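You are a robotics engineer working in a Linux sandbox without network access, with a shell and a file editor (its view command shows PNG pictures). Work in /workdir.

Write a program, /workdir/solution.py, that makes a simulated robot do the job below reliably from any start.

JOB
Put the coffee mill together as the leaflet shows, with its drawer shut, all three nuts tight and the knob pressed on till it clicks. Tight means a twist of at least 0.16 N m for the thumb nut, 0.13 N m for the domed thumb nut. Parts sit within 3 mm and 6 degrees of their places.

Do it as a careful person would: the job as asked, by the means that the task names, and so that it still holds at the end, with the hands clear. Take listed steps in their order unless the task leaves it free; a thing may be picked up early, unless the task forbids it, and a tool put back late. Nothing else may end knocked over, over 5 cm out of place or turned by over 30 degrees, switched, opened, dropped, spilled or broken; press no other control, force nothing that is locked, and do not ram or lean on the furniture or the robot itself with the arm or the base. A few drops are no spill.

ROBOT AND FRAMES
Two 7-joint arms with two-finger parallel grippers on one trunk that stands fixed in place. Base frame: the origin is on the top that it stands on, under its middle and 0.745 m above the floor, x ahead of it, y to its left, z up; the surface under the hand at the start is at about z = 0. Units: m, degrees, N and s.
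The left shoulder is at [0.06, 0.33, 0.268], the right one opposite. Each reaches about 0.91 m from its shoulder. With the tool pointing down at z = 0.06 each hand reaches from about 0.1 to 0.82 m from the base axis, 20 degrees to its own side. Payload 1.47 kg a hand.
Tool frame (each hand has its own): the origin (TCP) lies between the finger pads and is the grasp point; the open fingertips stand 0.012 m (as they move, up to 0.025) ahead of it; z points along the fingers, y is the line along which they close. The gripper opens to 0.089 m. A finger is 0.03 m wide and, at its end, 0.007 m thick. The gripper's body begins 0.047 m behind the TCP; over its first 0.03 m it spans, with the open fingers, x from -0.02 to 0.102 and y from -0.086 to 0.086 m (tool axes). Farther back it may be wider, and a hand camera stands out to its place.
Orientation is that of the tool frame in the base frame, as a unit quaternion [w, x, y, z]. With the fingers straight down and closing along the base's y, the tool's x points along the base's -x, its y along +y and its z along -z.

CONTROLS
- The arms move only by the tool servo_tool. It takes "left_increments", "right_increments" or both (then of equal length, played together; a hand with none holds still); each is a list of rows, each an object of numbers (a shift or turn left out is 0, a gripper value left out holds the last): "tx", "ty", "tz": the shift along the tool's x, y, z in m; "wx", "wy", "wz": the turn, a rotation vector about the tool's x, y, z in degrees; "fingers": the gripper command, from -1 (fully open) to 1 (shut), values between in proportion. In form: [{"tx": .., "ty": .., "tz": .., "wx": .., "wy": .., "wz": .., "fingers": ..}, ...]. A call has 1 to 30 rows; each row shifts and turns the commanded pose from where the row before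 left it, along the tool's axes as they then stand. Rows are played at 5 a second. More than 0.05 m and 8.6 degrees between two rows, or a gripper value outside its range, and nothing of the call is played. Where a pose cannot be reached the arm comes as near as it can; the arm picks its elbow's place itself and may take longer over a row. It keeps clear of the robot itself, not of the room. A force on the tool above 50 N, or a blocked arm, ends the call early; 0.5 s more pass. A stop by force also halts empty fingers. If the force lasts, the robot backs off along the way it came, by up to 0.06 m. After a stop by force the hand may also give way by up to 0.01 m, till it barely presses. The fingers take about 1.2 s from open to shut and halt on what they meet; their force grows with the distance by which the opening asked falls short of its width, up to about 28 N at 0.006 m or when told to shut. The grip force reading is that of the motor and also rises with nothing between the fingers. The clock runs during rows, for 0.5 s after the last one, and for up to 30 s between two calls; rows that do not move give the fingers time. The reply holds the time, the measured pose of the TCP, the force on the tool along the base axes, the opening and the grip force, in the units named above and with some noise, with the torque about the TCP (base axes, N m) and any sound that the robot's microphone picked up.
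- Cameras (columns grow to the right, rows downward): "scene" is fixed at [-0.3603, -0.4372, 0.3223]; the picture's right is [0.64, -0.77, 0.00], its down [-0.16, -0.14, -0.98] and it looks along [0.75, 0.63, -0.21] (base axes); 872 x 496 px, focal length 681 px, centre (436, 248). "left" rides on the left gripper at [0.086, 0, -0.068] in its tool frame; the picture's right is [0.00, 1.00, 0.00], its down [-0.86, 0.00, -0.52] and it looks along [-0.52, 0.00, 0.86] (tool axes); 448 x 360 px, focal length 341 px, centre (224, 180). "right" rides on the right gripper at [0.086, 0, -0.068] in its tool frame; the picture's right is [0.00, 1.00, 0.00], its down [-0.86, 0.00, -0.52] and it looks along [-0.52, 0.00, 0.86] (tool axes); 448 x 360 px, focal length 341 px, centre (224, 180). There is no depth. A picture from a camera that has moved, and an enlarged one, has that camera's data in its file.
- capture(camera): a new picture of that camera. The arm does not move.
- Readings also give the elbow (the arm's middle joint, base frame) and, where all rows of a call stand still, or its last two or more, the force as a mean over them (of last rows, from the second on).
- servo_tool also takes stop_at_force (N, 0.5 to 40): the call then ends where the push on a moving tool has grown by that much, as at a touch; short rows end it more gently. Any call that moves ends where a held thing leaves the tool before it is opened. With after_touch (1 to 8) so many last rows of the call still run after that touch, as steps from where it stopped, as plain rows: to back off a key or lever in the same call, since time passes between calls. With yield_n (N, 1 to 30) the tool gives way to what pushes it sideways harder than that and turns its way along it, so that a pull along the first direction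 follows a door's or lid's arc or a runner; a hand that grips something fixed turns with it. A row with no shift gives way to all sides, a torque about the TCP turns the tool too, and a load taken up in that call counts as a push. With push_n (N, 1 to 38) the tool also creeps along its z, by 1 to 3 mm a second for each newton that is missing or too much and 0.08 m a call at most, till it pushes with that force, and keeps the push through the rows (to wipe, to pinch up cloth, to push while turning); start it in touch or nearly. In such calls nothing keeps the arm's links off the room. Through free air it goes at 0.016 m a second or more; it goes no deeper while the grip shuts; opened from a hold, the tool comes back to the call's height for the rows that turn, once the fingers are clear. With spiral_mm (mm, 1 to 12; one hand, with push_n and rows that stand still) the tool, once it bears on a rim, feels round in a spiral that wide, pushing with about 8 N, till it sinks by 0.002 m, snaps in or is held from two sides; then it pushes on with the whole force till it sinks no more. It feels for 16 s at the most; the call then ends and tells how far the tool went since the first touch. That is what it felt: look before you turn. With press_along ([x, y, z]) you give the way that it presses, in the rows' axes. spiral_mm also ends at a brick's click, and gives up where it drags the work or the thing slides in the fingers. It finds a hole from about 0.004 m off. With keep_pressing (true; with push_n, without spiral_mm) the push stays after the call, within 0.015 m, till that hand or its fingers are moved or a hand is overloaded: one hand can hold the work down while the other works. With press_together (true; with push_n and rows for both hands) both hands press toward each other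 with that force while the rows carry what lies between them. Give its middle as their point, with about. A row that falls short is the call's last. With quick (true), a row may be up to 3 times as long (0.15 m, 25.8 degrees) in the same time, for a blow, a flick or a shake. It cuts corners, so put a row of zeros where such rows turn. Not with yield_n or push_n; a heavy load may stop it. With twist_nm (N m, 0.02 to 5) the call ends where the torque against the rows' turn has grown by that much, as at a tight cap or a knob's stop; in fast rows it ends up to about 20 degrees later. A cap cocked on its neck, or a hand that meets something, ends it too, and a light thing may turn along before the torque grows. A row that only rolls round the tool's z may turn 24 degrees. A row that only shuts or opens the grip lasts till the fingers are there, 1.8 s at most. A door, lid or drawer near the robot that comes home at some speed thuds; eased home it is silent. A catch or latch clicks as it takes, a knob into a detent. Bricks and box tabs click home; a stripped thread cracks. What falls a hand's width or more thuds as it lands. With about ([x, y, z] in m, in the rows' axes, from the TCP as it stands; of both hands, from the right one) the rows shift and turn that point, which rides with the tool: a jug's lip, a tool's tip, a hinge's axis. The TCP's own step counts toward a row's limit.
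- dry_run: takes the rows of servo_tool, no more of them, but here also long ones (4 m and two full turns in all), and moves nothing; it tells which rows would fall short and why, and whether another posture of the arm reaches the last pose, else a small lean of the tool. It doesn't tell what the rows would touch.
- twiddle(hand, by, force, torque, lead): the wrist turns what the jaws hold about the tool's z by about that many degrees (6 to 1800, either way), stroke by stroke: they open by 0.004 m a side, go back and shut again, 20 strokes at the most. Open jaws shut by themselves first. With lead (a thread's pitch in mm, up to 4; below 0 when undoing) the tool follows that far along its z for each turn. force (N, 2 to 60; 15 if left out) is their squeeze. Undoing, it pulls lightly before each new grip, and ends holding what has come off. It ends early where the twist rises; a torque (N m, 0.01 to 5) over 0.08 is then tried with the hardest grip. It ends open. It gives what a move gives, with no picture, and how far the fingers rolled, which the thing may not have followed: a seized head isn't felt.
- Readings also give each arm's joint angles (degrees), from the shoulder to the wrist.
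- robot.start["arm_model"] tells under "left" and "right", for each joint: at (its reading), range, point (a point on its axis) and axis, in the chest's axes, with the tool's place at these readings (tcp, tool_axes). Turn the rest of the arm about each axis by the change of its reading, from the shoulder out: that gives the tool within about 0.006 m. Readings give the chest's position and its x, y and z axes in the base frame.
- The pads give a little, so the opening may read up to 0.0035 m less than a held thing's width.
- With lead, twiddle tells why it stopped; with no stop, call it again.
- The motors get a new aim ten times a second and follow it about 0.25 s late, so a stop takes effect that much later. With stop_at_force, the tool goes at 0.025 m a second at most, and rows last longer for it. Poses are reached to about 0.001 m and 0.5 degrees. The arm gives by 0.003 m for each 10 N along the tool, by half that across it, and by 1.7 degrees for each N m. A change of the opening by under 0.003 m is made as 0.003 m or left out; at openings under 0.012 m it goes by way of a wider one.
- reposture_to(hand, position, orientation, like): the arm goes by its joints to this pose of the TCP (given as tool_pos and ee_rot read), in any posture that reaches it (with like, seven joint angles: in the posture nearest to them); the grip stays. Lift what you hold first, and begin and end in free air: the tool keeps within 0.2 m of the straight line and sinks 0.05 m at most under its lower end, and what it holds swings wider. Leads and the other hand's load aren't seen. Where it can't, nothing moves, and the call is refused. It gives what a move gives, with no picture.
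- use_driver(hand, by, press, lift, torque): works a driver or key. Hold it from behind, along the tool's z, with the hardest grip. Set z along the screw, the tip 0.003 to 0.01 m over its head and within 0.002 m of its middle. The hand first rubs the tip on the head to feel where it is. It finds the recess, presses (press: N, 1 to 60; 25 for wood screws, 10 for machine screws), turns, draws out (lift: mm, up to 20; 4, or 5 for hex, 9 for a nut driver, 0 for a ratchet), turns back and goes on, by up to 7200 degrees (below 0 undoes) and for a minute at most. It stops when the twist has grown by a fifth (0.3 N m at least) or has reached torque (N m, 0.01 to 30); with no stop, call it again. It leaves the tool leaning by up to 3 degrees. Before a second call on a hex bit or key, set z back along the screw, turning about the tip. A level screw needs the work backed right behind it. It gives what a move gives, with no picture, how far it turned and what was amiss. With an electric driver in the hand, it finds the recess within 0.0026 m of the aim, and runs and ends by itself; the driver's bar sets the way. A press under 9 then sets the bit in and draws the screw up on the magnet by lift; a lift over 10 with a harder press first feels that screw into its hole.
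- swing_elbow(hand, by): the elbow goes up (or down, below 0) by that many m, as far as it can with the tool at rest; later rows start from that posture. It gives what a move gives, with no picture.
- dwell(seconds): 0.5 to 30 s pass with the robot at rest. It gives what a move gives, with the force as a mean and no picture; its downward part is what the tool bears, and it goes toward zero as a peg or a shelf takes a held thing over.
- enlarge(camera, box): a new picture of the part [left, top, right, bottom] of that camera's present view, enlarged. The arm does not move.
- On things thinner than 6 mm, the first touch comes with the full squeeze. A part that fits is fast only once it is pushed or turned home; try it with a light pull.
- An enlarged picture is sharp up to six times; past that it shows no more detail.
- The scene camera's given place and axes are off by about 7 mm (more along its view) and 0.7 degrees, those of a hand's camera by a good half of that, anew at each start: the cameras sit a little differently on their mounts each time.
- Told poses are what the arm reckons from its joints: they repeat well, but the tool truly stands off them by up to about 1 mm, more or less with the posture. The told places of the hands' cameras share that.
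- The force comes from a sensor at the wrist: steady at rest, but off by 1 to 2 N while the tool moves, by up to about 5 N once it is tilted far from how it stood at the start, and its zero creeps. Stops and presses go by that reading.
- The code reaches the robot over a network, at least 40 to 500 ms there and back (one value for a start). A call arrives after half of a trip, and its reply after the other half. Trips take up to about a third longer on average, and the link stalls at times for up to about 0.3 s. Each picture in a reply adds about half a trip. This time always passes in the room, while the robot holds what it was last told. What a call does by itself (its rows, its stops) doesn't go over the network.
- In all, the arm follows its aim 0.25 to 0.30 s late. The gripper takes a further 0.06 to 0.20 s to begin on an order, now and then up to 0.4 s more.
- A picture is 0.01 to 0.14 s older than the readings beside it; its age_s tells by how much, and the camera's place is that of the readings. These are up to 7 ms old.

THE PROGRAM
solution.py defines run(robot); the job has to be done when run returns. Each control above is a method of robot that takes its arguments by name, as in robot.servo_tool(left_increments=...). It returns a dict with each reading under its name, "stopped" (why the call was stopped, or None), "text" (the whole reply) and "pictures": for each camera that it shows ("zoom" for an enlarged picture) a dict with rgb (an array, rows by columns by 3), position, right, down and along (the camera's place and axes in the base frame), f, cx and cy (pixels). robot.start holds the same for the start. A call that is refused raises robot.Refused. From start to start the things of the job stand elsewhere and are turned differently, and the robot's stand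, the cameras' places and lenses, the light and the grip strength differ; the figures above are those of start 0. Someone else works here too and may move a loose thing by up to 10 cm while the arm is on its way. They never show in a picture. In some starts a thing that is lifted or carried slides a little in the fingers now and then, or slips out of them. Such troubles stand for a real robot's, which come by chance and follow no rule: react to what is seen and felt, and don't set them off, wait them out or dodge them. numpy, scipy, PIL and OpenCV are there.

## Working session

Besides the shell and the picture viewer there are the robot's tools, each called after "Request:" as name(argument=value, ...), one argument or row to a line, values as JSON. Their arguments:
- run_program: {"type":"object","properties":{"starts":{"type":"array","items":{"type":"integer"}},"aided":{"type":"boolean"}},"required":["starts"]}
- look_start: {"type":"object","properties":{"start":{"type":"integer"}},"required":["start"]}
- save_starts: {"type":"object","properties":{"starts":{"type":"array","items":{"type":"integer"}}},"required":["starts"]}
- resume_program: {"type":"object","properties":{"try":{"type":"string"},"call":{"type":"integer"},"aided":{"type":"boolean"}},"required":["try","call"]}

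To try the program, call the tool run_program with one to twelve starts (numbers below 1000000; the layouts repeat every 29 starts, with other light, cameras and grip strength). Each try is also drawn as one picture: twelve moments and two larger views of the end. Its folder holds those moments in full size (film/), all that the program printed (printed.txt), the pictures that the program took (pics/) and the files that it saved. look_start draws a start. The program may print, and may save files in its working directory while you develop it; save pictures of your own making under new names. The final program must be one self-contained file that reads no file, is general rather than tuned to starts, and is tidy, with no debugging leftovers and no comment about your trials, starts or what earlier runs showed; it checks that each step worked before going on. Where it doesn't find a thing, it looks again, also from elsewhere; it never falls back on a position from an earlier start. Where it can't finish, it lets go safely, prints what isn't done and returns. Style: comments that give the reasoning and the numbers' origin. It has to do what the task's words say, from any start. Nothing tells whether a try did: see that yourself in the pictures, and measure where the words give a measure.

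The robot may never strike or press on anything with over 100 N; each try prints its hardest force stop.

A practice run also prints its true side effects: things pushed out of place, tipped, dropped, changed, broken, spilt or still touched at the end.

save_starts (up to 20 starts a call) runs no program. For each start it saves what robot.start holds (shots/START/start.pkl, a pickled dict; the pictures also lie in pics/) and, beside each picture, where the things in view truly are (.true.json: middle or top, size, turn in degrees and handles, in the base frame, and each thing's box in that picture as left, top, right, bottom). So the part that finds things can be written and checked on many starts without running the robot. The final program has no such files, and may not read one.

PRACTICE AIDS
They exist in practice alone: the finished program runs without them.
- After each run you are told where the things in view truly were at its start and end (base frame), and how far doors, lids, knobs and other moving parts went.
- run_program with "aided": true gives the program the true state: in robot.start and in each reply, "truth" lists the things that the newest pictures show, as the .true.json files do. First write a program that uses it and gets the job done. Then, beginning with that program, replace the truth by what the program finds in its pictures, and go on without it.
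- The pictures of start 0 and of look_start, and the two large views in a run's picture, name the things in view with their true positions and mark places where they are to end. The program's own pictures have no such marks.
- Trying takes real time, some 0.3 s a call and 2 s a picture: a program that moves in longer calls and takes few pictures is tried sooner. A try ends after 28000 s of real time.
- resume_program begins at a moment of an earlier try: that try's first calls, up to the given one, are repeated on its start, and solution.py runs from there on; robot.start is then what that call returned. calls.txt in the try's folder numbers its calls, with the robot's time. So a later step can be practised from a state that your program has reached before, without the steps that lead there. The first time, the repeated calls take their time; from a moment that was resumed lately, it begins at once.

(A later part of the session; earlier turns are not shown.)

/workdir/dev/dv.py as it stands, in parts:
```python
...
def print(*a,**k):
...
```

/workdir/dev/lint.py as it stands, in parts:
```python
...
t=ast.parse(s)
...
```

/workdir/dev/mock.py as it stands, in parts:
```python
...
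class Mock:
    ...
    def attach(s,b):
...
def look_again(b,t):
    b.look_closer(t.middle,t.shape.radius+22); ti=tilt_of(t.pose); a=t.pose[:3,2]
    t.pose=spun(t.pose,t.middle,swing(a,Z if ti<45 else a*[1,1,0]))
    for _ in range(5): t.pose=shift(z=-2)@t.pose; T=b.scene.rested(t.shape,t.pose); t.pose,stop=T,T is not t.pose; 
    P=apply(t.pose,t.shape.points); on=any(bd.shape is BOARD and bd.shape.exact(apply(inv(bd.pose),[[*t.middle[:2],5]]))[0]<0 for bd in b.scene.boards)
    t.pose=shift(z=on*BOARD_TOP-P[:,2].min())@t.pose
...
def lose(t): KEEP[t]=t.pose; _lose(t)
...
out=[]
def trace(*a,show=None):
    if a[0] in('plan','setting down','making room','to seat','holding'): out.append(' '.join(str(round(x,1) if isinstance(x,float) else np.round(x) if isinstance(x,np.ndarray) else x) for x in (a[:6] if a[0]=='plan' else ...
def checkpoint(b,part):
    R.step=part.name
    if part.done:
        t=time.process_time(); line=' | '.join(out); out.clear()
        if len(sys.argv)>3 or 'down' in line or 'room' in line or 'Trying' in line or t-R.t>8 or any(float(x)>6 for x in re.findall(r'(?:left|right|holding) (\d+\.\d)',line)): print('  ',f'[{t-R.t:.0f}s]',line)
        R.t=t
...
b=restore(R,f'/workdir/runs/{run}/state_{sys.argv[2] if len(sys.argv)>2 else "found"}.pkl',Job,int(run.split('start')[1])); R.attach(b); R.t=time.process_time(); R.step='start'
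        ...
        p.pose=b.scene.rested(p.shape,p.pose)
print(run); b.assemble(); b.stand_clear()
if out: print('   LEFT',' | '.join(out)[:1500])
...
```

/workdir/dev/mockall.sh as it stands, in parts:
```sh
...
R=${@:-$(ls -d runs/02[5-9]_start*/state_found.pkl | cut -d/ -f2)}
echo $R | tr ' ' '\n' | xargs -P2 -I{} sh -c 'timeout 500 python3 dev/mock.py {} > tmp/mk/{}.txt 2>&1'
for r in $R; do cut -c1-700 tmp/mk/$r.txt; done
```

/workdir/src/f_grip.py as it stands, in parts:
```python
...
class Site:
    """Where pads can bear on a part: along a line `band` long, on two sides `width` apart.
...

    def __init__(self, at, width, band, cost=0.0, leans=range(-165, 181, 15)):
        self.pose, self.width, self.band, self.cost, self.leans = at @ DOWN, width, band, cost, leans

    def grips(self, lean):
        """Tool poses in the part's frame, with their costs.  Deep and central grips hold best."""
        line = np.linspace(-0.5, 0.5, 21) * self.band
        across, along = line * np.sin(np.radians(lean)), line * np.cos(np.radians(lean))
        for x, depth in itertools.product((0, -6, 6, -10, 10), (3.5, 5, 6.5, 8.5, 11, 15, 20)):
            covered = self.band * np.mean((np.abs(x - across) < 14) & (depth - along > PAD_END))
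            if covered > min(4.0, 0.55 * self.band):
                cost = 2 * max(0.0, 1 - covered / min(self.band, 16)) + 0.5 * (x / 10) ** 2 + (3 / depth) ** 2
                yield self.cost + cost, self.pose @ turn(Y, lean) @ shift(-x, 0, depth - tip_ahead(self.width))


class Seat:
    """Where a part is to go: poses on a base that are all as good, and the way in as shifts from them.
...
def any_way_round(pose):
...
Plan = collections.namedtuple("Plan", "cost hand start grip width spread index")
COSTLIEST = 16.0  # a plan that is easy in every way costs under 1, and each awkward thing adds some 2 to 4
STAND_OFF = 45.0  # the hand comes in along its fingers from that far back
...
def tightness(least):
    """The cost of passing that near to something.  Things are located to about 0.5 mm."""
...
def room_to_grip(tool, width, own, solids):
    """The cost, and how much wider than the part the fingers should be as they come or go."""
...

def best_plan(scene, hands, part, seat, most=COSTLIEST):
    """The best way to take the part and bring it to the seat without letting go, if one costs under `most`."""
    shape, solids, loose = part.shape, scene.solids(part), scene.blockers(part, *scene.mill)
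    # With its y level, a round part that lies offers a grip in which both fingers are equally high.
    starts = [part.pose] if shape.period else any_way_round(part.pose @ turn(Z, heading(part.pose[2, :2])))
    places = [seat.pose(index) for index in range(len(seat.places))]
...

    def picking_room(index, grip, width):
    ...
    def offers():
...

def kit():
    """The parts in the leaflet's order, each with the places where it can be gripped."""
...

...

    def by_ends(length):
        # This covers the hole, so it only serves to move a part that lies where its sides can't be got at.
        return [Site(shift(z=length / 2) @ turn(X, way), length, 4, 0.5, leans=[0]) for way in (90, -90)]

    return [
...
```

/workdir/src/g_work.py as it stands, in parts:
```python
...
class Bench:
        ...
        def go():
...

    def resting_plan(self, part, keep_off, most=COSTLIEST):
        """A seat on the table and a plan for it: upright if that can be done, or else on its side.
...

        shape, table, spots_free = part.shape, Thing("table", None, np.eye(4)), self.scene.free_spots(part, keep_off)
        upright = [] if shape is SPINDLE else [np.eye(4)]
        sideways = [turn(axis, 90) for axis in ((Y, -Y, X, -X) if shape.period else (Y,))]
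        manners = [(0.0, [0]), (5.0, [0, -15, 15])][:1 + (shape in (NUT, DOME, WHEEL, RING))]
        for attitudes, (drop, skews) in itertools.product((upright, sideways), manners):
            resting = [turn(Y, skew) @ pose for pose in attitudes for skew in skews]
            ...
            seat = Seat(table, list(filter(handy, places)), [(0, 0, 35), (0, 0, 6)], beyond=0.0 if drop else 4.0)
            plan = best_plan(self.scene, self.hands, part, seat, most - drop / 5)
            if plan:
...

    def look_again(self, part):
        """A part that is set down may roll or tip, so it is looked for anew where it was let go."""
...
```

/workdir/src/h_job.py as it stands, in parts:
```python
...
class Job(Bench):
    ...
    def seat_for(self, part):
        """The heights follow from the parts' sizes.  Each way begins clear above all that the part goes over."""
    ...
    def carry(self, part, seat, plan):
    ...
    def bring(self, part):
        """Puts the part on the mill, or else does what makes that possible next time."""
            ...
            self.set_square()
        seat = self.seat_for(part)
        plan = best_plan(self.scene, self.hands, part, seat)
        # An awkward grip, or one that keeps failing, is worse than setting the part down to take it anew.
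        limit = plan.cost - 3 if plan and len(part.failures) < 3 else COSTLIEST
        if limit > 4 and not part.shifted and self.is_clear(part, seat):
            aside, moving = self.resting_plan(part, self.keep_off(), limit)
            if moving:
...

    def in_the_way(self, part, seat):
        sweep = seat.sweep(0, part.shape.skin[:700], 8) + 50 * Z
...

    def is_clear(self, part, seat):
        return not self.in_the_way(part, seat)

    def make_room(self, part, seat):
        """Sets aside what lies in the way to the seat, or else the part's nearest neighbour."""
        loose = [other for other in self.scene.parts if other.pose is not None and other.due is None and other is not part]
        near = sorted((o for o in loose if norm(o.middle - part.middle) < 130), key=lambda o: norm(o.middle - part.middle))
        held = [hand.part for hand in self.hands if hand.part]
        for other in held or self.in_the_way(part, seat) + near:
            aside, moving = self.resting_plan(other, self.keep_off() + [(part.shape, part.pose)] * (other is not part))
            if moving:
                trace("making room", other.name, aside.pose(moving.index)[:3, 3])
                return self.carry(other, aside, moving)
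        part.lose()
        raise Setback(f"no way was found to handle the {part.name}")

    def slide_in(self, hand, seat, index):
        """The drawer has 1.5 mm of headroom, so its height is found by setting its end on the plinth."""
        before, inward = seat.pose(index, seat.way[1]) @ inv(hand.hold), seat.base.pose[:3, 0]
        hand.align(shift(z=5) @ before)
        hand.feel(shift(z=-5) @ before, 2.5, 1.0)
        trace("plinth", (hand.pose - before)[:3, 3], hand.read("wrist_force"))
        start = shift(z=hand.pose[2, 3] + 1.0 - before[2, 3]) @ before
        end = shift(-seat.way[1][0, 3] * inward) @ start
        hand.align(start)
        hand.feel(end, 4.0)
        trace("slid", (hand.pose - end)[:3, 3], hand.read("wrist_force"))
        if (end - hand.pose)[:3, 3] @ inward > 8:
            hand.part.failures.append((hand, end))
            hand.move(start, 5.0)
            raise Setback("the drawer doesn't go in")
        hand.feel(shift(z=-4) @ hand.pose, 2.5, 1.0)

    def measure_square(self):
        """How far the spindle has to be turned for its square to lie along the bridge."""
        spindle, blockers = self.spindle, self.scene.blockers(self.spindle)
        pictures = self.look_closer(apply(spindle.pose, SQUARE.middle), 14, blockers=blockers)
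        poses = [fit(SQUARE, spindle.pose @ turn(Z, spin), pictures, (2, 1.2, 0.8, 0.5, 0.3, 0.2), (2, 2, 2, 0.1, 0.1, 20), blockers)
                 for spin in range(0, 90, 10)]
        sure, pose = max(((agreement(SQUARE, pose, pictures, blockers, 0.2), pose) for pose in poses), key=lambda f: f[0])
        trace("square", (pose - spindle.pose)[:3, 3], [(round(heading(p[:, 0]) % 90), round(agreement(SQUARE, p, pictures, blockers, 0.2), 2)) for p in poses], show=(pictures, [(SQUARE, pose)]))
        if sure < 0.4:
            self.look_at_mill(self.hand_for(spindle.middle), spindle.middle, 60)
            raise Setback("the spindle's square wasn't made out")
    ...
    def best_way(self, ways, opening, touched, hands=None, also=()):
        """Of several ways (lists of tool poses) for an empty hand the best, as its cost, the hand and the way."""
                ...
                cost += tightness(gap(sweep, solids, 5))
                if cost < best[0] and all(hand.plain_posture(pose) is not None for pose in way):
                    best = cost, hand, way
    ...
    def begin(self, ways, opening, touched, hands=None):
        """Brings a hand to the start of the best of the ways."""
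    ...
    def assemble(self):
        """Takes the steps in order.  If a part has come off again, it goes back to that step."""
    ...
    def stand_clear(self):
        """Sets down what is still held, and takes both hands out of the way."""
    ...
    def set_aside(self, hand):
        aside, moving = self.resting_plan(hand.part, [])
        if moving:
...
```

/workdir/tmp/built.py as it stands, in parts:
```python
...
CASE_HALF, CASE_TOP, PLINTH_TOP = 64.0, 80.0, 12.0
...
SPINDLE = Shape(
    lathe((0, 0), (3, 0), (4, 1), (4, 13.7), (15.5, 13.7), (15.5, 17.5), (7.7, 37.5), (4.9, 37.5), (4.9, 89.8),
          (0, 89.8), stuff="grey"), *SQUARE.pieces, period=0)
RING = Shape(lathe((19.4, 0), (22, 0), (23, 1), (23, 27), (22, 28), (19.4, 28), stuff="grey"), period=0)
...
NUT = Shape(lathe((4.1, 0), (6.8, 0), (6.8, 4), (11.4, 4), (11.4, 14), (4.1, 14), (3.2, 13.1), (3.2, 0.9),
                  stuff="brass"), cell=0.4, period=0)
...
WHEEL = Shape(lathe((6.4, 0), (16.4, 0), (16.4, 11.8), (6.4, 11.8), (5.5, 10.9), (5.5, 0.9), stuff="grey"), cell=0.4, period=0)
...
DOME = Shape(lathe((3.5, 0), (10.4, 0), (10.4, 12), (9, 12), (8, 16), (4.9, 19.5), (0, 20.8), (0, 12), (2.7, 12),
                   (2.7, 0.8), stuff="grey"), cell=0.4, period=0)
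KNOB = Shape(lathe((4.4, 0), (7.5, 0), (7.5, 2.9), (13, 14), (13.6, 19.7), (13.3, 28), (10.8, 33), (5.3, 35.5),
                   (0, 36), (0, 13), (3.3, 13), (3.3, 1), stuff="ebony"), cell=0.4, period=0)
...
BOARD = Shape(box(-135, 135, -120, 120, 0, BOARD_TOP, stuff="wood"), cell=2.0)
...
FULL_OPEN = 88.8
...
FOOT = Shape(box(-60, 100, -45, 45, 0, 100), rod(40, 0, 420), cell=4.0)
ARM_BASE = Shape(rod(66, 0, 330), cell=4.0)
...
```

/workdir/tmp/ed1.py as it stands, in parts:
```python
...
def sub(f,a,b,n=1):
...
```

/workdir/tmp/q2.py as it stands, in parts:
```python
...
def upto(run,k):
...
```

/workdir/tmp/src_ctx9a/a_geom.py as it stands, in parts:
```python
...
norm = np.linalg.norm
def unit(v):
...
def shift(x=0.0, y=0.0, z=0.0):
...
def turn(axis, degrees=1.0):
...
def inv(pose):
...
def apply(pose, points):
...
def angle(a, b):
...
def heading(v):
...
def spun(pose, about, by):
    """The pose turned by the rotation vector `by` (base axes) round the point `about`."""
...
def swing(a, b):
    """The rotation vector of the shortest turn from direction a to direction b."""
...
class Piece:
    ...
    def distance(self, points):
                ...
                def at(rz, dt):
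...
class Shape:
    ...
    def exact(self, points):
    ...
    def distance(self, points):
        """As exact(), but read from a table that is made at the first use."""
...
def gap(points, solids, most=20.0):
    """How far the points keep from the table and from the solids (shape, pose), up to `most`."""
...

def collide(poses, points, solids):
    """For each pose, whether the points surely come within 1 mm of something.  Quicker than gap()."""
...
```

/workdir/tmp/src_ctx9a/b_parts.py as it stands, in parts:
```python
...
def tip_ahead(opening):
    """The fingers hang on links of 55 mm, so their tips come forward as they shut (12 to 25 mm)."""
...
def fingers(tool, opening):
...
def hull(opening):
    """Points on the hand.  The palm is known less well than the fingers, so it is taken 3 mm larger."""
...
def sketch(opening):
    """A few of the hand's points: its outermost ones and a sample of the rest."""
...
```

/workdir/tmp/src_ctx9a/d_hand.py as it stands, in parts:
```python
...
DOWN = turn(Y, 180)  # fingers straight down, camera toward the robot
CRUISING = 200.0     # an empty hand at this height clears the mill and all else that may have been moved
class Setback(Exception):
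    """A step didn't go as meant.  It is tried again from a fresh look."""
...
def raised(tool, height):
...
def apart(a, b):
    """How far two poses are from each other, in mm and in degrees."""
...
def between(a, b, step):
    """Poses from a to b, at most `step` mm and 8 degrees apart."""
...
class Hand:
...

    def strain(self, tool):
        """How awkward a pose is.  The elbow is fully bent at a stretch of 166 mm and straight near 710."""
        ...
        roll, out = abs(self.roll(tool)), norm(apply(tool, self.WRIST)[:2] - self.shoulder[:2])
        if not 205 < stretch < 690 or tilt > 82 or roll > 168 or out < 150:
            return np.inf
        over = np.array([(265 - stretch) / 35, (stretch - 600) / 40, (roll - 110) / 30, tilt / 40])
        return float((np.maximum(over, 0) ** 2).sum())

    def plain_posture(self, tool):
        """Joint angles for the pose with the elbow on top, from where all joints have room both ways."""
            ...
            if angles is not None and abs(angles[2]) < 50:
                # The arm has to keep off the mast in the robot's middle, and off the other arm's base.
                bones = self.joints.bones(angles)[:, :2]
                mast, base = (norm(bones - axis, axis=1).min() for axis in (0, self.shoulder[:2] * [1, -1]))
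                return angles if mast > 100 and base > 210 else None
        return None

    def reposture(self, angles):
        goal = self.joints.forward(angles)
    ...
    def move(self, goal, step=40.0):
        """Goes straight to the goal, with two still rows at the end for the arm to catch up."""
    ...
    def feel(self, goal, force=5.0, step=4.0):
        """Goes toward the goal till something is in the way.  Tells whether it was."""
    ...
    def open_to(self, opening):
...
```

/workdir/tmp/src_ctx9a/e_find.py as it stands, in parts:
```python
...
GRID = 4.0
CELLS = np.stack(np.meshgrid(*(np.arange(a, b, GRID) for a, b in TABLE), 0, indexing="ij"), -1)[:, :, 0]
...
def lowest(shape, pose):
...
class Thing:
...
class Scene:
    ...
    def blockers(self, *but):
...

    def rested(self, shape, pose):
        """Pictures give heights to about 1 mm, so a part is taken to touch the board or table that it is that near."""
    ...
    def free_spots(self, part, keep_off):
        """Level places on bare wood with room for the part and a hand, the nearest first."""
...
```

```bash
cd /workdir && python3 - <<'E'
import sys; sys.path.insert(0,'tmp')
from ed1 import *
f='src/a_geom.py'
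between(f,'def collide(',None,'''def gap_bounds(poses, points, solids, most=5.0):
    """For each pose, a distance that gap() can't exceed.  This is quick with few points."""
    poses = np.array(poses)
    points = points @ poses[:, :3, :3].transpose(0, 2, 1) + poses[:, None, :3, 3]
    least, low, high = np.minimum(points[..., 2].min(1), most), points.min(1), points.max(1)
    for shape, pose in solids:
        middle = apply(pose, shape.middle)
        near = np.flatnonzero((norm(middle - np.clip(middle, low, high), axis=1) < shape.radius + most) & (least > 0))
        local = (points[near] - pose[:3, 3]) @ pose[:3, :3]
        which, index = np.nonzero((np.abs(local - shape.middle) < shape.high - shape.middle + most).all(-1))
        np.minimum.at(least, near[which], shape.distance(local[which, index]) + 0.5 * shape.cell)
    return least
''')
f='src/d_hand.py'
sub(f,'''        if not 205 < stretch < 690 or tilt > 82 or roll > 168 or out < 150:
            return np.inf
''','''        if not 205 < stretch < 690 or tilt > 82 or roll > 168 or out < 150:
            return np.inf
        if not self.clear_of_robot(apply(tool, [self.WRIST, -120 * Z])):
            return np.inf
''')
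sub(f,'''                # The arm has to keep off the mast in the robot's middle, and off the other arm's base.
                bones = self.joints.bones(angles)[:, :2]
                mast, base = (norm(bones - axis, axis=1).min() for axis in (0, self.shoulder[:2] * [1, -1]))
                return angles if mast > 100 and base > 210 else None
''','''                return angles if self.clear_of_robot(self.joints.bones(angles)) else None
''')
sub(f,'''    def strain(self, tool):''','''    def clear_of_robot(self, bones):
        """The robot won't bring an arm's middle line nearer than this to its mast, or to the other arm's base."""
        mast, base = (norm(bones[:, :2] - axis, axis=1).min() for axis in (0, self.shoulder[:2] * [1, -1]))
        return mast > 115 and base > 210

    def strain(self, tool):''')
f='src/f_grip.py'
sub(f,'''    def __init__(self, at, width, band, cost=0.0, leans=range(-165, 181, 15)):
        self.pose, self.width, self.band, self.cost, self.leans = at @ DOWN, width, band, cost, leans
''','''    def __init__(self, at, width, band, cost=0.0, on_ends=False):
        """Pads on the ends of a round part cover its hole, so they only serve to move it about the table."""
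        self.pose, self.width, self.band, self.cost, self.on_ends = at @ DOWN, width, band, cost, on_ends
        self.leans = [0] if on_ends else range(-165, 181, 15)
''')
sub(f,'''        # This covers the hole, so it only serves to move a part that lies where its sides can't be got at.
        return [Site(shift(z=length / 2) @ turn(X, way), length, 4, 0.5, leans=[0]) for way in (90, -90)]''',
'''        return [Site(shift(z=length / 2) @ turn(X, way), length, 4, 0.5, on_ends=True) for way in (90, -90)]''')
between(f,'def best_plan(','def kit():','''class Choice:
    """The poses of a part in which one grip could be taken, or let go, the cheapest first.

    Room is costly to work out.  So it is left out at first, then bounded, and then worked out for one pose at a time.
    """

    def __init__(self, strains, bounds, judge):
        self.strains, self.bounds, self.judge = strains, bounds, judge
        self.ranking = [(min(strains.values(), default=np.inf), None, None)]  # cost, index and spread

    def refine(self):
        _, index, _ = self.ranking.pop(0)
        if index is None:
            indices = list(self.strains)
            costs = [self.strains[i] + tightness(least) for i, least in zip(indices, self.bounds(indices))]
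            self.ranking = sorted(zip(costs, indices, itertools.repeat(None))) + [(np.inf, np.inf, None)]
        elif index in self.strains:
            room, spread = self.judge(index)
            bisect.insort(self.ranking, (self.strains.get(index, np.inf) + room, index, spread))


class Planner:
    """Finds the best way to take a part and bring it to a seat without letting go."""

    def __init__(self, scene, hands, part):
        self.scene, self.part, self.solids = scene, part, scene.solids(part)
        # With its y level, a round part that lies offers a grip in which both fingers are equally high.
        level = part.pose @ turn(Z, heading(part.pose[2, :2]))
        self.starts = [part.pose] if part.shape.period else any_way_round(level)
        self.offers = []  # each with a hand, a grip that stands for several like ones, and those with their choices
        for hand in hands:
            if hand.part is part:
                held = Choice({0: 0.0}, lambda _: [np.inf], lambda _: (0.0, 0))
                self.offers = [(hand, inv(hand.hold), False, [(0.0, inv(hand.hold), hand.gripped, held)])]
                return
            for site in part.sites:
                for lean in site.leans:
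                    rough = site.pose @ turn(Y, lean) @ shift(z=-15)
                    if strains := self.strains(hand, rough, dict(enumerate(self.starts))):
                        grips = [(cost, grip, site.width, self.choice(hand, grip, site.width, self.starts, strains))
                                 for cost, grip in site.grips(lean)]
                        self.offers.append((hand, rough, site.on_ends, grips))

    def strains(self, hand, grip, poses):
        """How awkward the grip is at each of the poses that it can reach.  What has failed before is shunned."""
        def cost(tool):
            near = [apart(tool, pose) for failed, pose in self.part.failures if failed is hand]
            return hand.strain(tool) + 2.0 * sum(far < 40 and turned < 25 for far, turned in near)

        return {i: strain for i, pose in poses.items() if (strain := cost(pose @ grip)) < np.inf}

    def choice(self, hand, grip, width, poses, strains, seat=None):
        shape, points = self.part.shape, hull(round(width + 2))

        def bounds(indices):
            if not indices or not seat and shape.distance(apply(grip, points)).min() < 0.2:
                return []
            return gap_bounds([poses[i] @ grip for i in indices], sketch(round(width + 2)), self.solids)

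        def judge(index):
            tool = poses[index] @ grip
            room, spread = room_to_grip(tool, width, (shape, poses[index]), self.solids)
            if seat and room < np.inf:
                room = max(room, tightness(gap(seat.sweep(index, apply(grip, points), 12), self.solids, 5)))
            above = seat.pose(index, seat.way[0]) @ grip if seat else raised(tool @ shift(z=-STAND_OFF), CRUISING)
            if room < np.inf and any(hand.plain_posture(pose) is None for pose in (tool, above)):
                del strains[index]  # the like grips share this table, and would fail as well
            return room, spread

        return Choice(strains, bounds, judge)

    def plan(self, seat, most=COSTLIEST):
        """The best plan, if one costs under `most`."""
        scene, part, queue = self.scene, self.part, []
        loose, places = scene.blockers(part, *scene.mill), [seat.pose(i) for i in range(len(seat.places))]
        free = {i: place for i, place in enumerate(places) if gap(seat.sweep(i, part.shape.skin[:700], 8) + 4 * Z, loose) > 2}
        for hand, rough, on_ends, grips in self.offers:
            grips = [grip for grip in grips if grip[0] + grip[3].ranking[0][0] < most]
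            strains = self.strains(hand, rough, free) if grips and not (on_ends and seat.base in scene.mill) else {}
            for cost, grip, width, picking in grips * bool(strains):
                placing = self.choice(hand, grip, width, places, strains, seat)
                queue.append((0.0, len(queue), cost, hand, grip, width, picking, placing))
        while queue and queue[0][0] < most:
            _, *offer = heapq.heappop(queue)
            _, cost, hand, grip, width, picking, placing = offer
            (taking, start, spread), (leaving, index, judged) = picking.ranking[0], placing.ranking[0]
            total = cost + taking + leaving
            if total < most and (not queue or total <= queue[0][0]):
                if spread is not None and judged is not None:
                    return Plan(total, hand, self.starts[start], grip, width, spread, index)
                (picking if spread is None else placing).refine()
            heapq.heappush(queue, (total, *offer))
        return None


''')
f='src/g_work.py'
sub(f,'def resting_plan(self, part, keep_off, most=COSTLIEST):','def resting_plan(self, planner, keep_off, most=COSTLIEST):')
sub(f,'''        shape, table, spots_free = part.shape, Thing("table", None, np.eye(4)), self.scene.free_spots(part, keep_off)
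''','''        shape, table = planner.part.shape, Thing("table", None, np.eye(4))
        spots_free = self.scene.free_spots(planner.part, keep_off)
''')
sub(f,"plan = best_plan(self.scene, self.hands, part, seat, most - drop / 5)","plan = planner.plan(seat, most - drop / 5)")
sub(f,'''    def resting_plan(''','''    def planner(self, part):
        return Planner(self.scene, self.hands, part)

    def resting_plan(''')
f='src/h_job.py'
sub(f,'''        seat = self.seat_for(part)
        plan = best_plan(self.scene, self.hands, part, seat)
''','''        seat, planner = self.seat_for(part), self.planner(part)
        plan = planner.plan(seat)
''')
sub(f,"self.resting_plan(part, self.keep_off(), limit)","self.resting_plan(planner, self.keep_off(), limit)")
sub(f,"self.resting_plan(hand.part, [])","self.resting_plan(self.planner(hand.part), [])")
sub(f,"self.is_clear(part, seat)","not self.in_the_way(part, seat)")
between(f,'    def is_clear(','    def slide_in(','''    def make_room(self, part, seat):
        """Sets aside what lies in the way to the seat or close by the part, or else pushes the part into the open."""
        def neighbours(nearest, farthest):
            loose = [(norm(o.middle - part.middle) - o.shape.radius - part.shape.radius, i, o) for i, o in enumerate(self.loose(part))]
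            return [other for far, _, other in sorted(loose) if nearest <= far < farthest]

        held = [hand.part for hand in self.hands if hand.part]
        for other in held or self.in_the_way(part, seat) + neighbours(-np.inf, 30) + [None] + neighbours(30, 90):
            if other:
                keep_off = self.keep_off() + [(part.shape, part.pose)] * (other is not part)
                aside, moving = self.resting_plan(self.planner(other), keep_off)
                if moving:
                    trace("making room", other.name, aside.pose(moving.index)[:3, 3])
                    return self.carry(other, aside, moving)
            if not held and other not in neighbours(-np.inf, 90) and self.nudge(other or part):
                return None
        part.lose()
        raise Setback(f"no way was found to handle the {part.name}")

    def pushes(self, part):
        """Shifts along the table that would bring the part into the open, the best first."""
        solids, body = self.scene.solids(part), apply(part.pose, part.shape.skin[:700])
        solids += self.keep_off() if part is not self.drawer else []
        room, options = min(0.0, gap(body + 1.5 * Z, solids)), []
        for bearing, far in itertools.product(range(0, 360, 10), (45, 75)):
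            by = far * turn(Z, bearing)[:3, 0]
            end = part.middle + by
            # It may roll on a little, so there has to be bare wood ahead of it.
            if all(map(self.scene.is_bare, (end, end + 30 * unit(by)))):
                if all(gap(body + 1.5 * Z + t * by, solids) > room - 1 for t in np.linspace(0, 1, 12)):
                    tools = [shift(end) @ turn(Z, spin) @ DOWN for spin in (0, 90, 180, 270)]
                    strain = min(hand.strain(tool) for hand in self.hands for tool in tools)
                    ring = end + (part.shape.radius + 5) * np.array([pose[:3, 0] for pose in any_way_round(np.eye(4))])
                    crowded = np.mean([gap(point[None] + 50 * Z, [(s, shift(z=50) @ p) for s, p in solids]) < 12 for point in ring])
                    options.append((min(strain, 4) + 10 * crowded + far / 100, bearing, by))
        return [by for cost, _, by in sorted(options, key=lambda option: option[:2]) if cost < 6]

    def nudge(self, part):
        """Pushes a part that can't be gripped where it lies with the shut fingers.  Tells whether there was a way."""
        if part.middle[2] > CASE_TOP:
            return False
        body, floor = apply(part.pose, part.shape.skin), lowest(part.shape, part.pose)
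        for by in self.pushes(part)[:10]:
            frame, ways = shift(part.middle) @ turn(Z, heading(by)), []
            rear = apply(inv(frame), body)[:, 0].min()
            for lean, aside, spin, height in itertools.product((0, -20, 20), (0, -20, 20, -40, 40), range(0, 360, 90), (0.3, 0.9)):
                tool = turn(X, aside) @ turn(Y, lean) @ turn(Z, spin) @ DOWN @ shift(z=-tip_ahead(0))
                points = apply(tool, hull(0))
                points, low = points[points[:, 2] < part.shape.radius * 2], points[:, 2].min()
                # The tips stand 5 mm behind the part, below its middle.
                tool = frame @ shift(rear - points[:, 0].max() - 5, 0, (floor - part.middle[2]) * (1 - height) - low) @ tool
                ways.append([shift(z=STAND_OFF) @ tool, tool, shift(by + 5 * unit(by)) @ tool])
            cost, hand, way = self.best_way(ways, 0, [part])
            trace("nudge", part.name, by, cost, hand and angle(way[1][:3, 2], -Z))
            if cost < 5:
                hand, way = self.begin([way], 0, [part], None)
                if not hand.feel(way[1], 5.0, 5.0):
                    hand.feel(way[2], 8.0, 4.0)
                part.pose = shift((hand.pose - way[1])[:3, 3] * [1, 1, 0]) @ part.pose
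                hand.move(shift(z=STAND_OFF) @ hand.pose, step=12.0)
                hand.open_to(FULL_OPEN)
                self.look_again(part)
                part.shifted = False
                return True
        return False

''')
between(f,'    def in_the_way(','    def make_room(','''    def loose(self, but):
        return [part for part in self.scene.parts if part.pose is not None and part.due is None and part is not but]

    def in_the_way(self, part, seat):
        sweep = seat.sweep(0, part.shape.skin[:700], 8) + 50 * Z
        return [other for other in self.loose(part) if gap(sweep, [(other.shape, shift(z=50) @ other.pose)]) < 18]

''')
f='src/e_find.py'
sub(f,'''    def rested(self''','''    def is_bare(self, point):
        cell = np.rint((point - CELLS[0, 0])[:2] / GRID).astype(int)
        return bool((0 <= cell).all() and (cell < self.bare.shape).all() and self.bare[tuple(cell)])

    def rested(self''')
sub('dev/mock.py',"'making room',","'making room','nudge',")
sub('dev/mock.py',"or 'room' in line","or 'room' in line or 'nudge' in line")
sub('dev/mock.py',"t.pose=spun(t.pose,t.middle,swing(a,Z if ti<45 else a*[1,1,0]))","t.pose=spun(t.pose,t.middle,swing(a,Z if ti<45 else -Z if ti>120 else a*[1,1,0]))")
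E
python3 dev/lint.py; timeout 575 dev/mockall.sh 027_start2 028_start27 027_start6 027_start9 027_start8 028_start15
```

```text
2450 lines
027_start2
   [9s] to seat burr ring 3.2 tilt 30 | plan burr ring left 3.2 tilt 30
   [5s] setting down [ 298. -323.   20.] 105.0 None | plan thumb nut right 9.0 tilt 36 | to seat thumb nut 3.7 tilt 30 | plan thumb nut left 3.7 tilt 60
   [9s] setting down [ 285. -104.   20.] 90.0 None | plan domed nut right 5.7 tilt 52 | to seat domed nut 4.6 tilt 30 | plan domed nut left 4.6 tilt 60 | holding 2.1 right 18.5
   -> done calls 518 cpu 48 {'room': (51, 'left', 'thumb nut'), 'arms': (203, 'left', 'domed nut')}
028_start27
   [11s] to seat burr ring 3.2 tilt 30 | plan burr ring left 3.2 tilt 30
   STUCK thumb nut nudge thumb nut [-75.   0.   0.] 1.0 40.0 | nudge thumb nut [15. 42.  0.] 0.0 0.0 | nudge thumb nut [-8. 44.  0.] inf None | nudge thumb nut [-15.  42.   0.] inf None | nudge thumb nut [-22.  39.   0.] inf None | nudge thumb nut [-29.  34.   0.] inf None | nudge thumb nut [-34.  29.   0.] inf None | nudge thumb nut [-39.  22.   0.] inf None | nudge thumb nut [-42.  15.   0.] inf None | nudge thumb nut [-44.   8.   0.] inf None | nudge thumb nut [-45.   0.   0.] inf None | nudge thumb nut [-44.  -8.   0.] inf None | Trying again, as no way was found to handle the thumb nut. | nudge thumb nut [-8. 44.  0.] inf None | nudge thumb nut [-15.  42.   0.] inf None | nudge thumb nu
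027_start6
   [12s] to seat burr ring 3.2 tilt 30 | plan burr ring left 3.2 tilt 30
   [4s] nudge knob [-26.  70.   0.] 0.3 20.0 | to seat knob 3.6 tilt 45 | plan knob right 3.6 tilt 45
   -> done calls 473 cpu 48 {'room': (90, 'right', 'start'), 'arms': (187, 'right', 'crank')}
027_start9
   [14s] to seat burr ring 3.2 tilt 30 | plan burr ring left 3.2 tilt 30
   [2s] to seat domed nut 2.1 tilt 0 | plan domed nut right 2.1 tilt 0 | holding 2.1 right 18.5
   [5s] nudge knob [-29.  34.   0.] 0.5 28.0 | to seat knob 4.7 tilt 60 | plan knob right 4.7 tilt 30
   -> done calls 488 cpu 50 {'room': (90, 'left', 'start'), 'arms': (184, 'left', 'bridge bar')}
027_start8
   [8s] to seat drawer 6.4 tilt 15 | plan drawer left 6.4 tilt 15
   [5s] to seat domed nut 2.1 tilt 0 | plan domed nut left 2.1 tilt 0 | holding 2.1 right 18.5
   [4s] setting down [249. -73.  24.] 90.0 None | plan knob right 1.9 tilt 30 | to seat knob 3.3 tilt 60 | plan knob left 3.3 tilt 30
   -> done calls 494 cpu 46 {'room': (90, 'right', 'start'), 'arms': (203, 'left', 'crank')}
028_start15
   [12s] setting down [201. 548.   0.] 0.0 None | plan drawer left 1.3 tilt 30 | to seat drawer 0.1 tilt 0 | plan drawer left 0.1 tilt 0
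   [10s] to seat burr ring 3.4 tilt 30 | plan burr ring left 3.4 tilt 30
   [6s] setting down [ 285. -128.   20.] 90.0 None | plan domed nut right 2.8 tilt 15 | to seat domed nut 4.6 tilt 30 | plan domed nut left 4.6 tilt 60 | holding 2.2 right 18.5
   -> done calls 518 cpu 50 {'room': (88, 'left', 'half lid'), 'arms': (203, 'left', 'domed nut')}
```

```bash
cd /workdir && python3 - <<'E'
import sys; sys.path.insert(0,'tmp')
from ed1 import *
f='src/f_grip.py'
sub(f,"self.leans = [0] if on_ends else range(-165, 181, 15)","self.leans = (-30, 0, 30) if on_ends else range(-165, 181, 15)")
sub(f,"[Site(shift(z=length / 2) @ turn(X, way), length, 4, 0.5, on_ends=True) for way in (90, -90)]","[Site(shift(z=length / 2) @ turn(Y, -90) @ turn(Z, spin), length, 4, 0.5, on_ends=True) for spin in (90, -90)]")
sub(f,"(3.5, 5, 6.5, 8.5, 11, 15, 20)):","(2, 3.5, 5, 6.5, 8.5, 11, 15, 20)):")
sub(f,'''            if room < np.inf and any(hand.plain_posture(pose) is None for pose in (tool, above)):
''','''            if room < np.inf and not (hand.fits(tool, self.solids) and hand.fits(above, self.solids)):
''')
f='src/d_hand.py'
sub(f,'''    def reposture(self''','''    def fits(self, tool, solids):
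        """Whether the arm has a plain posture for the pose in which it keeps off the table and the solids."""
        angles = self.plain_posture(tool)
        solids = [solid for solid in solids if solid[0] not in (FOOT, ARM_BASE)]
        return angles is not None and gap(self.joints.bones(angles)[:-4], solids, 65) > 62

    def reposture(self''')
f='src/h_job.py'
sub(f,"all(hand.plain_posture(pose) is not None for pose in way)","all(hand.fits(pose, solids) for pose in way)")
sub(f,"itertools.product(range(0, 360, 10), (45, 75))","itertools.product(range(0, 360, 15), (45, 75))")
sub(f,"self.pushes(part)[:10]","self.pushes(part)[:20]")
f='src/g_work.py'
sub(f,"manners = [(0.0, [0]), (5.0, [0, -15, 15])][:1 + (shape in (NUT, DOME, WHEEL, RING))]","manners = [(0.0, [0])] + [(drop, [0, -15, 15]) for drop in (5.0, 10.0) if shape in (NUT, DOME, WHEEL, RING)]")
between(f,'''        for attitudes, (drop, skews) in''','''    def look_again(''','''        for attitudes in (upright, sideways):
            best = None, None
            for drop, skews in manners:
                resting = [turn(Y, skew) @ pose for pose in attitudes for skew in skews]
                resting = [shift(*-apply(pose, shape.middle)[:2], drop - lowest(shape, pose)) @ pose for pose in resting]
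                places = [shift(spot) @ spin @ pose for spot in spots_free for spin in any_way_round(np.eye(4)) for pose in resting]
                seat = Seat(table, list(filter(handy, places)), [(0, 0, 35), (0, 0, 6)], beyond=0.0 if drop else 4.0)
                if plan := planner.plan(seat, most - drop / 3):
                    best, most = (seat, plan), plan.cost + drop / 3
            if best[0]:
                return best
        return None, None

''')
sub('dev/mock.py',"print(run); b.assemble(); b.stand_clear()","""if os.environ.get('FUZZ'):
    from q2 import upto
    rng=np.random.default_rng(int(os.environ['FUZZ'])); runs=[d.split('/')[3] for d in sorted(glob.glob('/workdir/runs/02[5-8]_start*/state_found.pkl'))]
    for trial in range(int(os.environ.get('N',12))):
        k=int(rng.choice(eval(os.environ.get('K','[1,2,5,5,9,11,11,12,12]')))); run=rng.choice(runs); b0=upto(run,k); R=Mock(); R.start=b0.hands[0].robot.start; b=b0
        for h in b.hands: h.robot=R
        R.attach(b); R.step='start'; p=b.scene.parts[k]; sc=b.scene
        ti=rng.choice({SPINDLE:[90],KNOB:[90],RING:[0,90,180],WHEEL:[0,90],NUT:[0,90,180],DOME:[0,90,180]}.get(p.shape,[0])); home=p.middle
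        while True:
            T=turn(Z,rng.uniform(0,360))@turn(Y,ti); xy=home[:2]+rng.uniform(-90,90,2); T=shift(*(xy-apply(T,p.shape.middle)[:2]),-lowest(p.shape,T))@T
            P=apply(T,p.shape.skin); ins=np.mean([max(bd.shape.exact(apply(inv(bd.pose),P*[1,1,0]+[0,0,5])).__lt__(0).mean() for bd in sc.boards if bd.shape is BOARD)])
            T=shift(z=10*(ins>.9))@T
            if sc.is_bare(np.r_[xy,0]) and gap(apply(T,p.shape.skin)+Z,sc.solids(p))>.5 and min(norm(xy-h.shoulder[:2]) for h in b.hands)>170 and xy[0]>150: break
        p.pose=T; t0=time.process_time(); out.clear(); ok=False; m=p.middle
        for n in range(6):
            try:
                if p.pose is None: p.pose=KEEP[p]
                b.bring(p)
            except Setback as e: out.append('!!'+str(e))
            if p.due is not None: ok=True; break
        print('ok ' if ok else 'BAD',run,p.name,ti,m.round(),f'n={n+1} {time.process_time()-t0:.0f}s',R.worst.get('room',[0])[0],' | '.join(o.replace(p.name+' ','') for o in out if 'inf' not in o)[:260] if n or not ok else '')
    os._exit(0)
print(run); b.assemble(); b.stand_clear()""")
E
python3 dev/lint.py; (FH=500 FUZZ=1 N=24 python3 dev/mock.py 027_start2 > tmp/mk/f1.txt 2>&1 & FH=500 FUZZ=2 N=24 python3 dev/mock.py 027_start2 > tmp/mk/f2.txt 2>&1; wait); cat tmp/mk/f1.txt tmp/mk/f2.txt | cut -c1-330
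```

```text
2459 lines
ok  027_start2 notched wheel 90 [ 285. -101.   26.] n=2 14s 90 setting down [269. -81.  19.] 15.0 None | plan right 2.9 tilt 15 | to seat 2.9 tilt 0 | plan right 2.9 tilt 0
ok  027_start9 knob 90 [ 242. -231.   24.] n=1 1s 90 
ok  028_start19 notched wheel 0 [273. -53.  16.] n=1 4s 90 
ok  025_start7 knob 90 [ 332. -235.   24.] n=1 1s 90 
ok  027_start2 thumb nut 180 [ 450. -280.    7.] n=4 12s 90 nudge [ 43. -12.   0.] 0.0 0.0 | nudge [45.  0.  0.] 0.0 0.0 | setting down [ 447. -130.   35.] 105.0 None | plan right 7.7 tilt 30 | to seat 5.1 tilt 75 | plan right 5.1 tilt 15
ok  026_start7 thumb nut 0 [ 252. -114.   17.] n=1 1s 90 
ok  028_start26 domed nut 90 [ 446. -221.   20.] n=1 1s 90 
ok  028_start19 spindle 90 [478. 145.  16.] n=1 1s 90 
ok  026_start4 thumb nut 180 [ 584. -204.    7.] n=6 29s 90 nudge [ 0. 45.  0.] 0.0 0.0 | nudge [ 0. 45.  0.] 0.0 0.0 | nudge [-43.  12.   0.] 0.2 20.0 | making room half lid [ 148. -132.    0.] | plan half lid left 1.5 tilt 15 | setting down [ 445. -125.   35.] 105.0 None | plan right 7.9 tilt 30 | to seat 5.2 tilt 60
ok  026_start5 domed nut 180 [241. -99.  20.] n=2 13s 90 setting down [285. -96.  28.] 105.0 None | plan right 3.4 tilt 60 | to seat 5.1 tilt 30 | plan left 5.1 tilt 60
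BAD 028_start27 spindle 90 [562. 220.  16.] n=6 18s 90 making room hopper [240. 544.   0.] | plan hopper left 0.7 tilt 0 | !!no way was found to handle the spindle | !!no way was found to handle the spindle | !!no way was found to handle the spindle | !!no way was found to handle the spindle | !!no way was found t
ok  028_start23 thumb nut 180 [301. -69.  17.] n=2 10s 90 setting down [ 279. -119.   35.] 105.0 None | plan right 7.6 tilt 30 | to seat 4.5 tilt 30 | plan right 4.5 tilt 60
ok  027_start6 knob 90 [ 231. -286.   14.] n=1 1s 90 
ok  027_start11 burr ring 0 [286. 285.  24.] n=1 9s 90 
ok  027_start12 thumb nut 180 [265.   6.  17.] n=2 12s 90 setting down [261.  -1.  30.] 105.0 None | plan right 7.5 tilt 45 | to seat 4.7 tilt 75 | plan left 4.7 tilt 15
ok  027_start10 domed nut 0 [229. -43.  20.] n=1 3s 90 
   SHORT left [400.94  59.89 125.99] [ 34.9   70.44   0.02  41.59   7.43 142.67   7.14] ['bring', 'carry', 'let_go', 'move']
ok  028_start15 spindle 90 [474. 134.  16.] n=2 3s 77 to seat 5.4 tilt 75 | plan left 5.4 tilt 15 | !!the left arm didn't get there (short) | to seat 0.0 tilt 0 | plan right 0.0 tilt 0
ok  026_start5 thumb nut 0 [ 267. -124.   17.] n=1 1s 90 
ok  028_start27 spindle 90 [486. 294.  16.] n=2 3s 90 setting down [288. 492.  15.] 90.0 8.6 | plan left 1.9 tilt 0 | to seat 3.3 tilt 45 | plan left 3.3 tilt 45
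ok  027_start11 domed nut 180 [ 351. -134.   20.] n=2 15s 90 setting down [301. -80.  28.] 105.0 None | plan right 3.4 tilt 60 | to seat 4.6 tilt 30 | plan left 4.6 tilt 60
ok  028_start27 knob 90 [ 310. -217.   24.] n=1 1s 90 
ok  028_start21 burr ring 90 [288. 227.  33.] n=2 8s 90 setting down [135. 577.  11.] 15.0 None | plan left 5.6 tilt 33 | to seat 3.2 tilt 30 | plan left 3.2 tilt 30
ok  025_start0 spindle 90 [377. 385.  26.] n=2 6s 90 setting down [ 572. -100.   15.] 90.0 7.7 | plan left 1.5 tilt 30 | to seat 2.9 tilt 45 | plan left 2.9 tilt 45
ok  025_start7 knob 90 [ 331. -193.   24.] n=1 1s 90 
ok  026_start5 knob 90 [ 335. -340.   14.] n=1 3s 90 
ok  027_start8 thumb nut 180 [ 222. -126.   17.] n=3 14s 90 making room crank [170. 572.   0.] | plan crank left 1.5 tilt 0 | setting down [ 265. -149.   35.] 105.0 None | plan right 7.8 tilt 30 | to seat 5.0 tilt 75 | plan left 5.0 tilt 15
ok  028_start15 domed nut 90 [ 179. -109.   10.] n=2 10s 90 setting down [ 285. -128.   20.] 90.0 None | plan right 0.4 tilt 0 | to seat 4.6 tilt 30 | plan left 4.6 tilt 60
ok  028_start27 knob 90 [ 266. -121.   24.] n=1 1s 90 
ok  028_start18 knob 90 [ 183. -174.   24.] n=1 1s 90 
ok  028_start18 spindle 90 [447. 239.  16.] n=1 2s 90 
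ok  025_start0 spindle 90 [440. 388.  16.] n=1 2s 90 
ok  026_start4 notched wheel 0 [239. -35.   6.] n=1 3s 90 
ok  027_start10 domed nut 90 [186. -30.  10.] n=1 2s 90 
ok  027_start10 knob 90 [ 194. -181.   14.] n=2 3s 90 setting down [299. -73.  24.] 90.0 None | plan left 0.6 tilt 15 | to seat 3.3 tilt 60 | plan left 3.3 tilt 30
ok  026_start3 knob 90 [ 309. -103.   24.] n=1 1s 90 
ok  028_start21 knob 90 [ 201. -197.   24.] n=1 1s 90 
ok  028_start19 domed nut 90 [327. -85.  20.] n=1 3s 90 
ok  028_start19 thumb nut 0 [254. -77.  17.] n=1 1s 90 
ok  025_start3 notched wheel 90 [233. -49.  26.] n=2 7s 90 setting down [332. 281.  19.] 15.0 None | plan left 2.8 tilt 15 | to seat 2.2 tilt 0 | plan left 2.2 tilt 0
ok  028_start21 spindle 90 [405. 146.  16.] n=1 1s 90 
ok  028_start21 domed nut 90 [ 385. -101.   20.] n=1 2s 90 
ok  028_start14 knob 90 [ 226. -272.   14.] n=2 2s 90 setting down [ 144. -178.   14.] 90.0 None | plan right 2.2 tilt 30 | to seat 3.3 tilt 60 | plan right 3.3 tilt 30
ok  027_start13 knob 90 [ 264. -277.   14.] n=1 1s 90 
ok  026_start5 knob 90 [ 251. -235.   24.] n=1 1s 90 
ok  028_start15 knob 90 [ 172. -110.   14.] n=1 1s 90 
ok  028_start27 knob 90 [ 182. -170.   14.] n=1 1s 90 
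ok  027_start13 thumb nut 0 [ 203. -101.    7.] n=2 7s 90 making room [ 292. -316.    0.] | plan left 5.6 tilt 12 | to seat 1.2 tilt 0 | plan right 1.2 tilt 0
ok  027_start9 thumb nut 0 [ 263. -146.   17.] n=1 1s 90 
```

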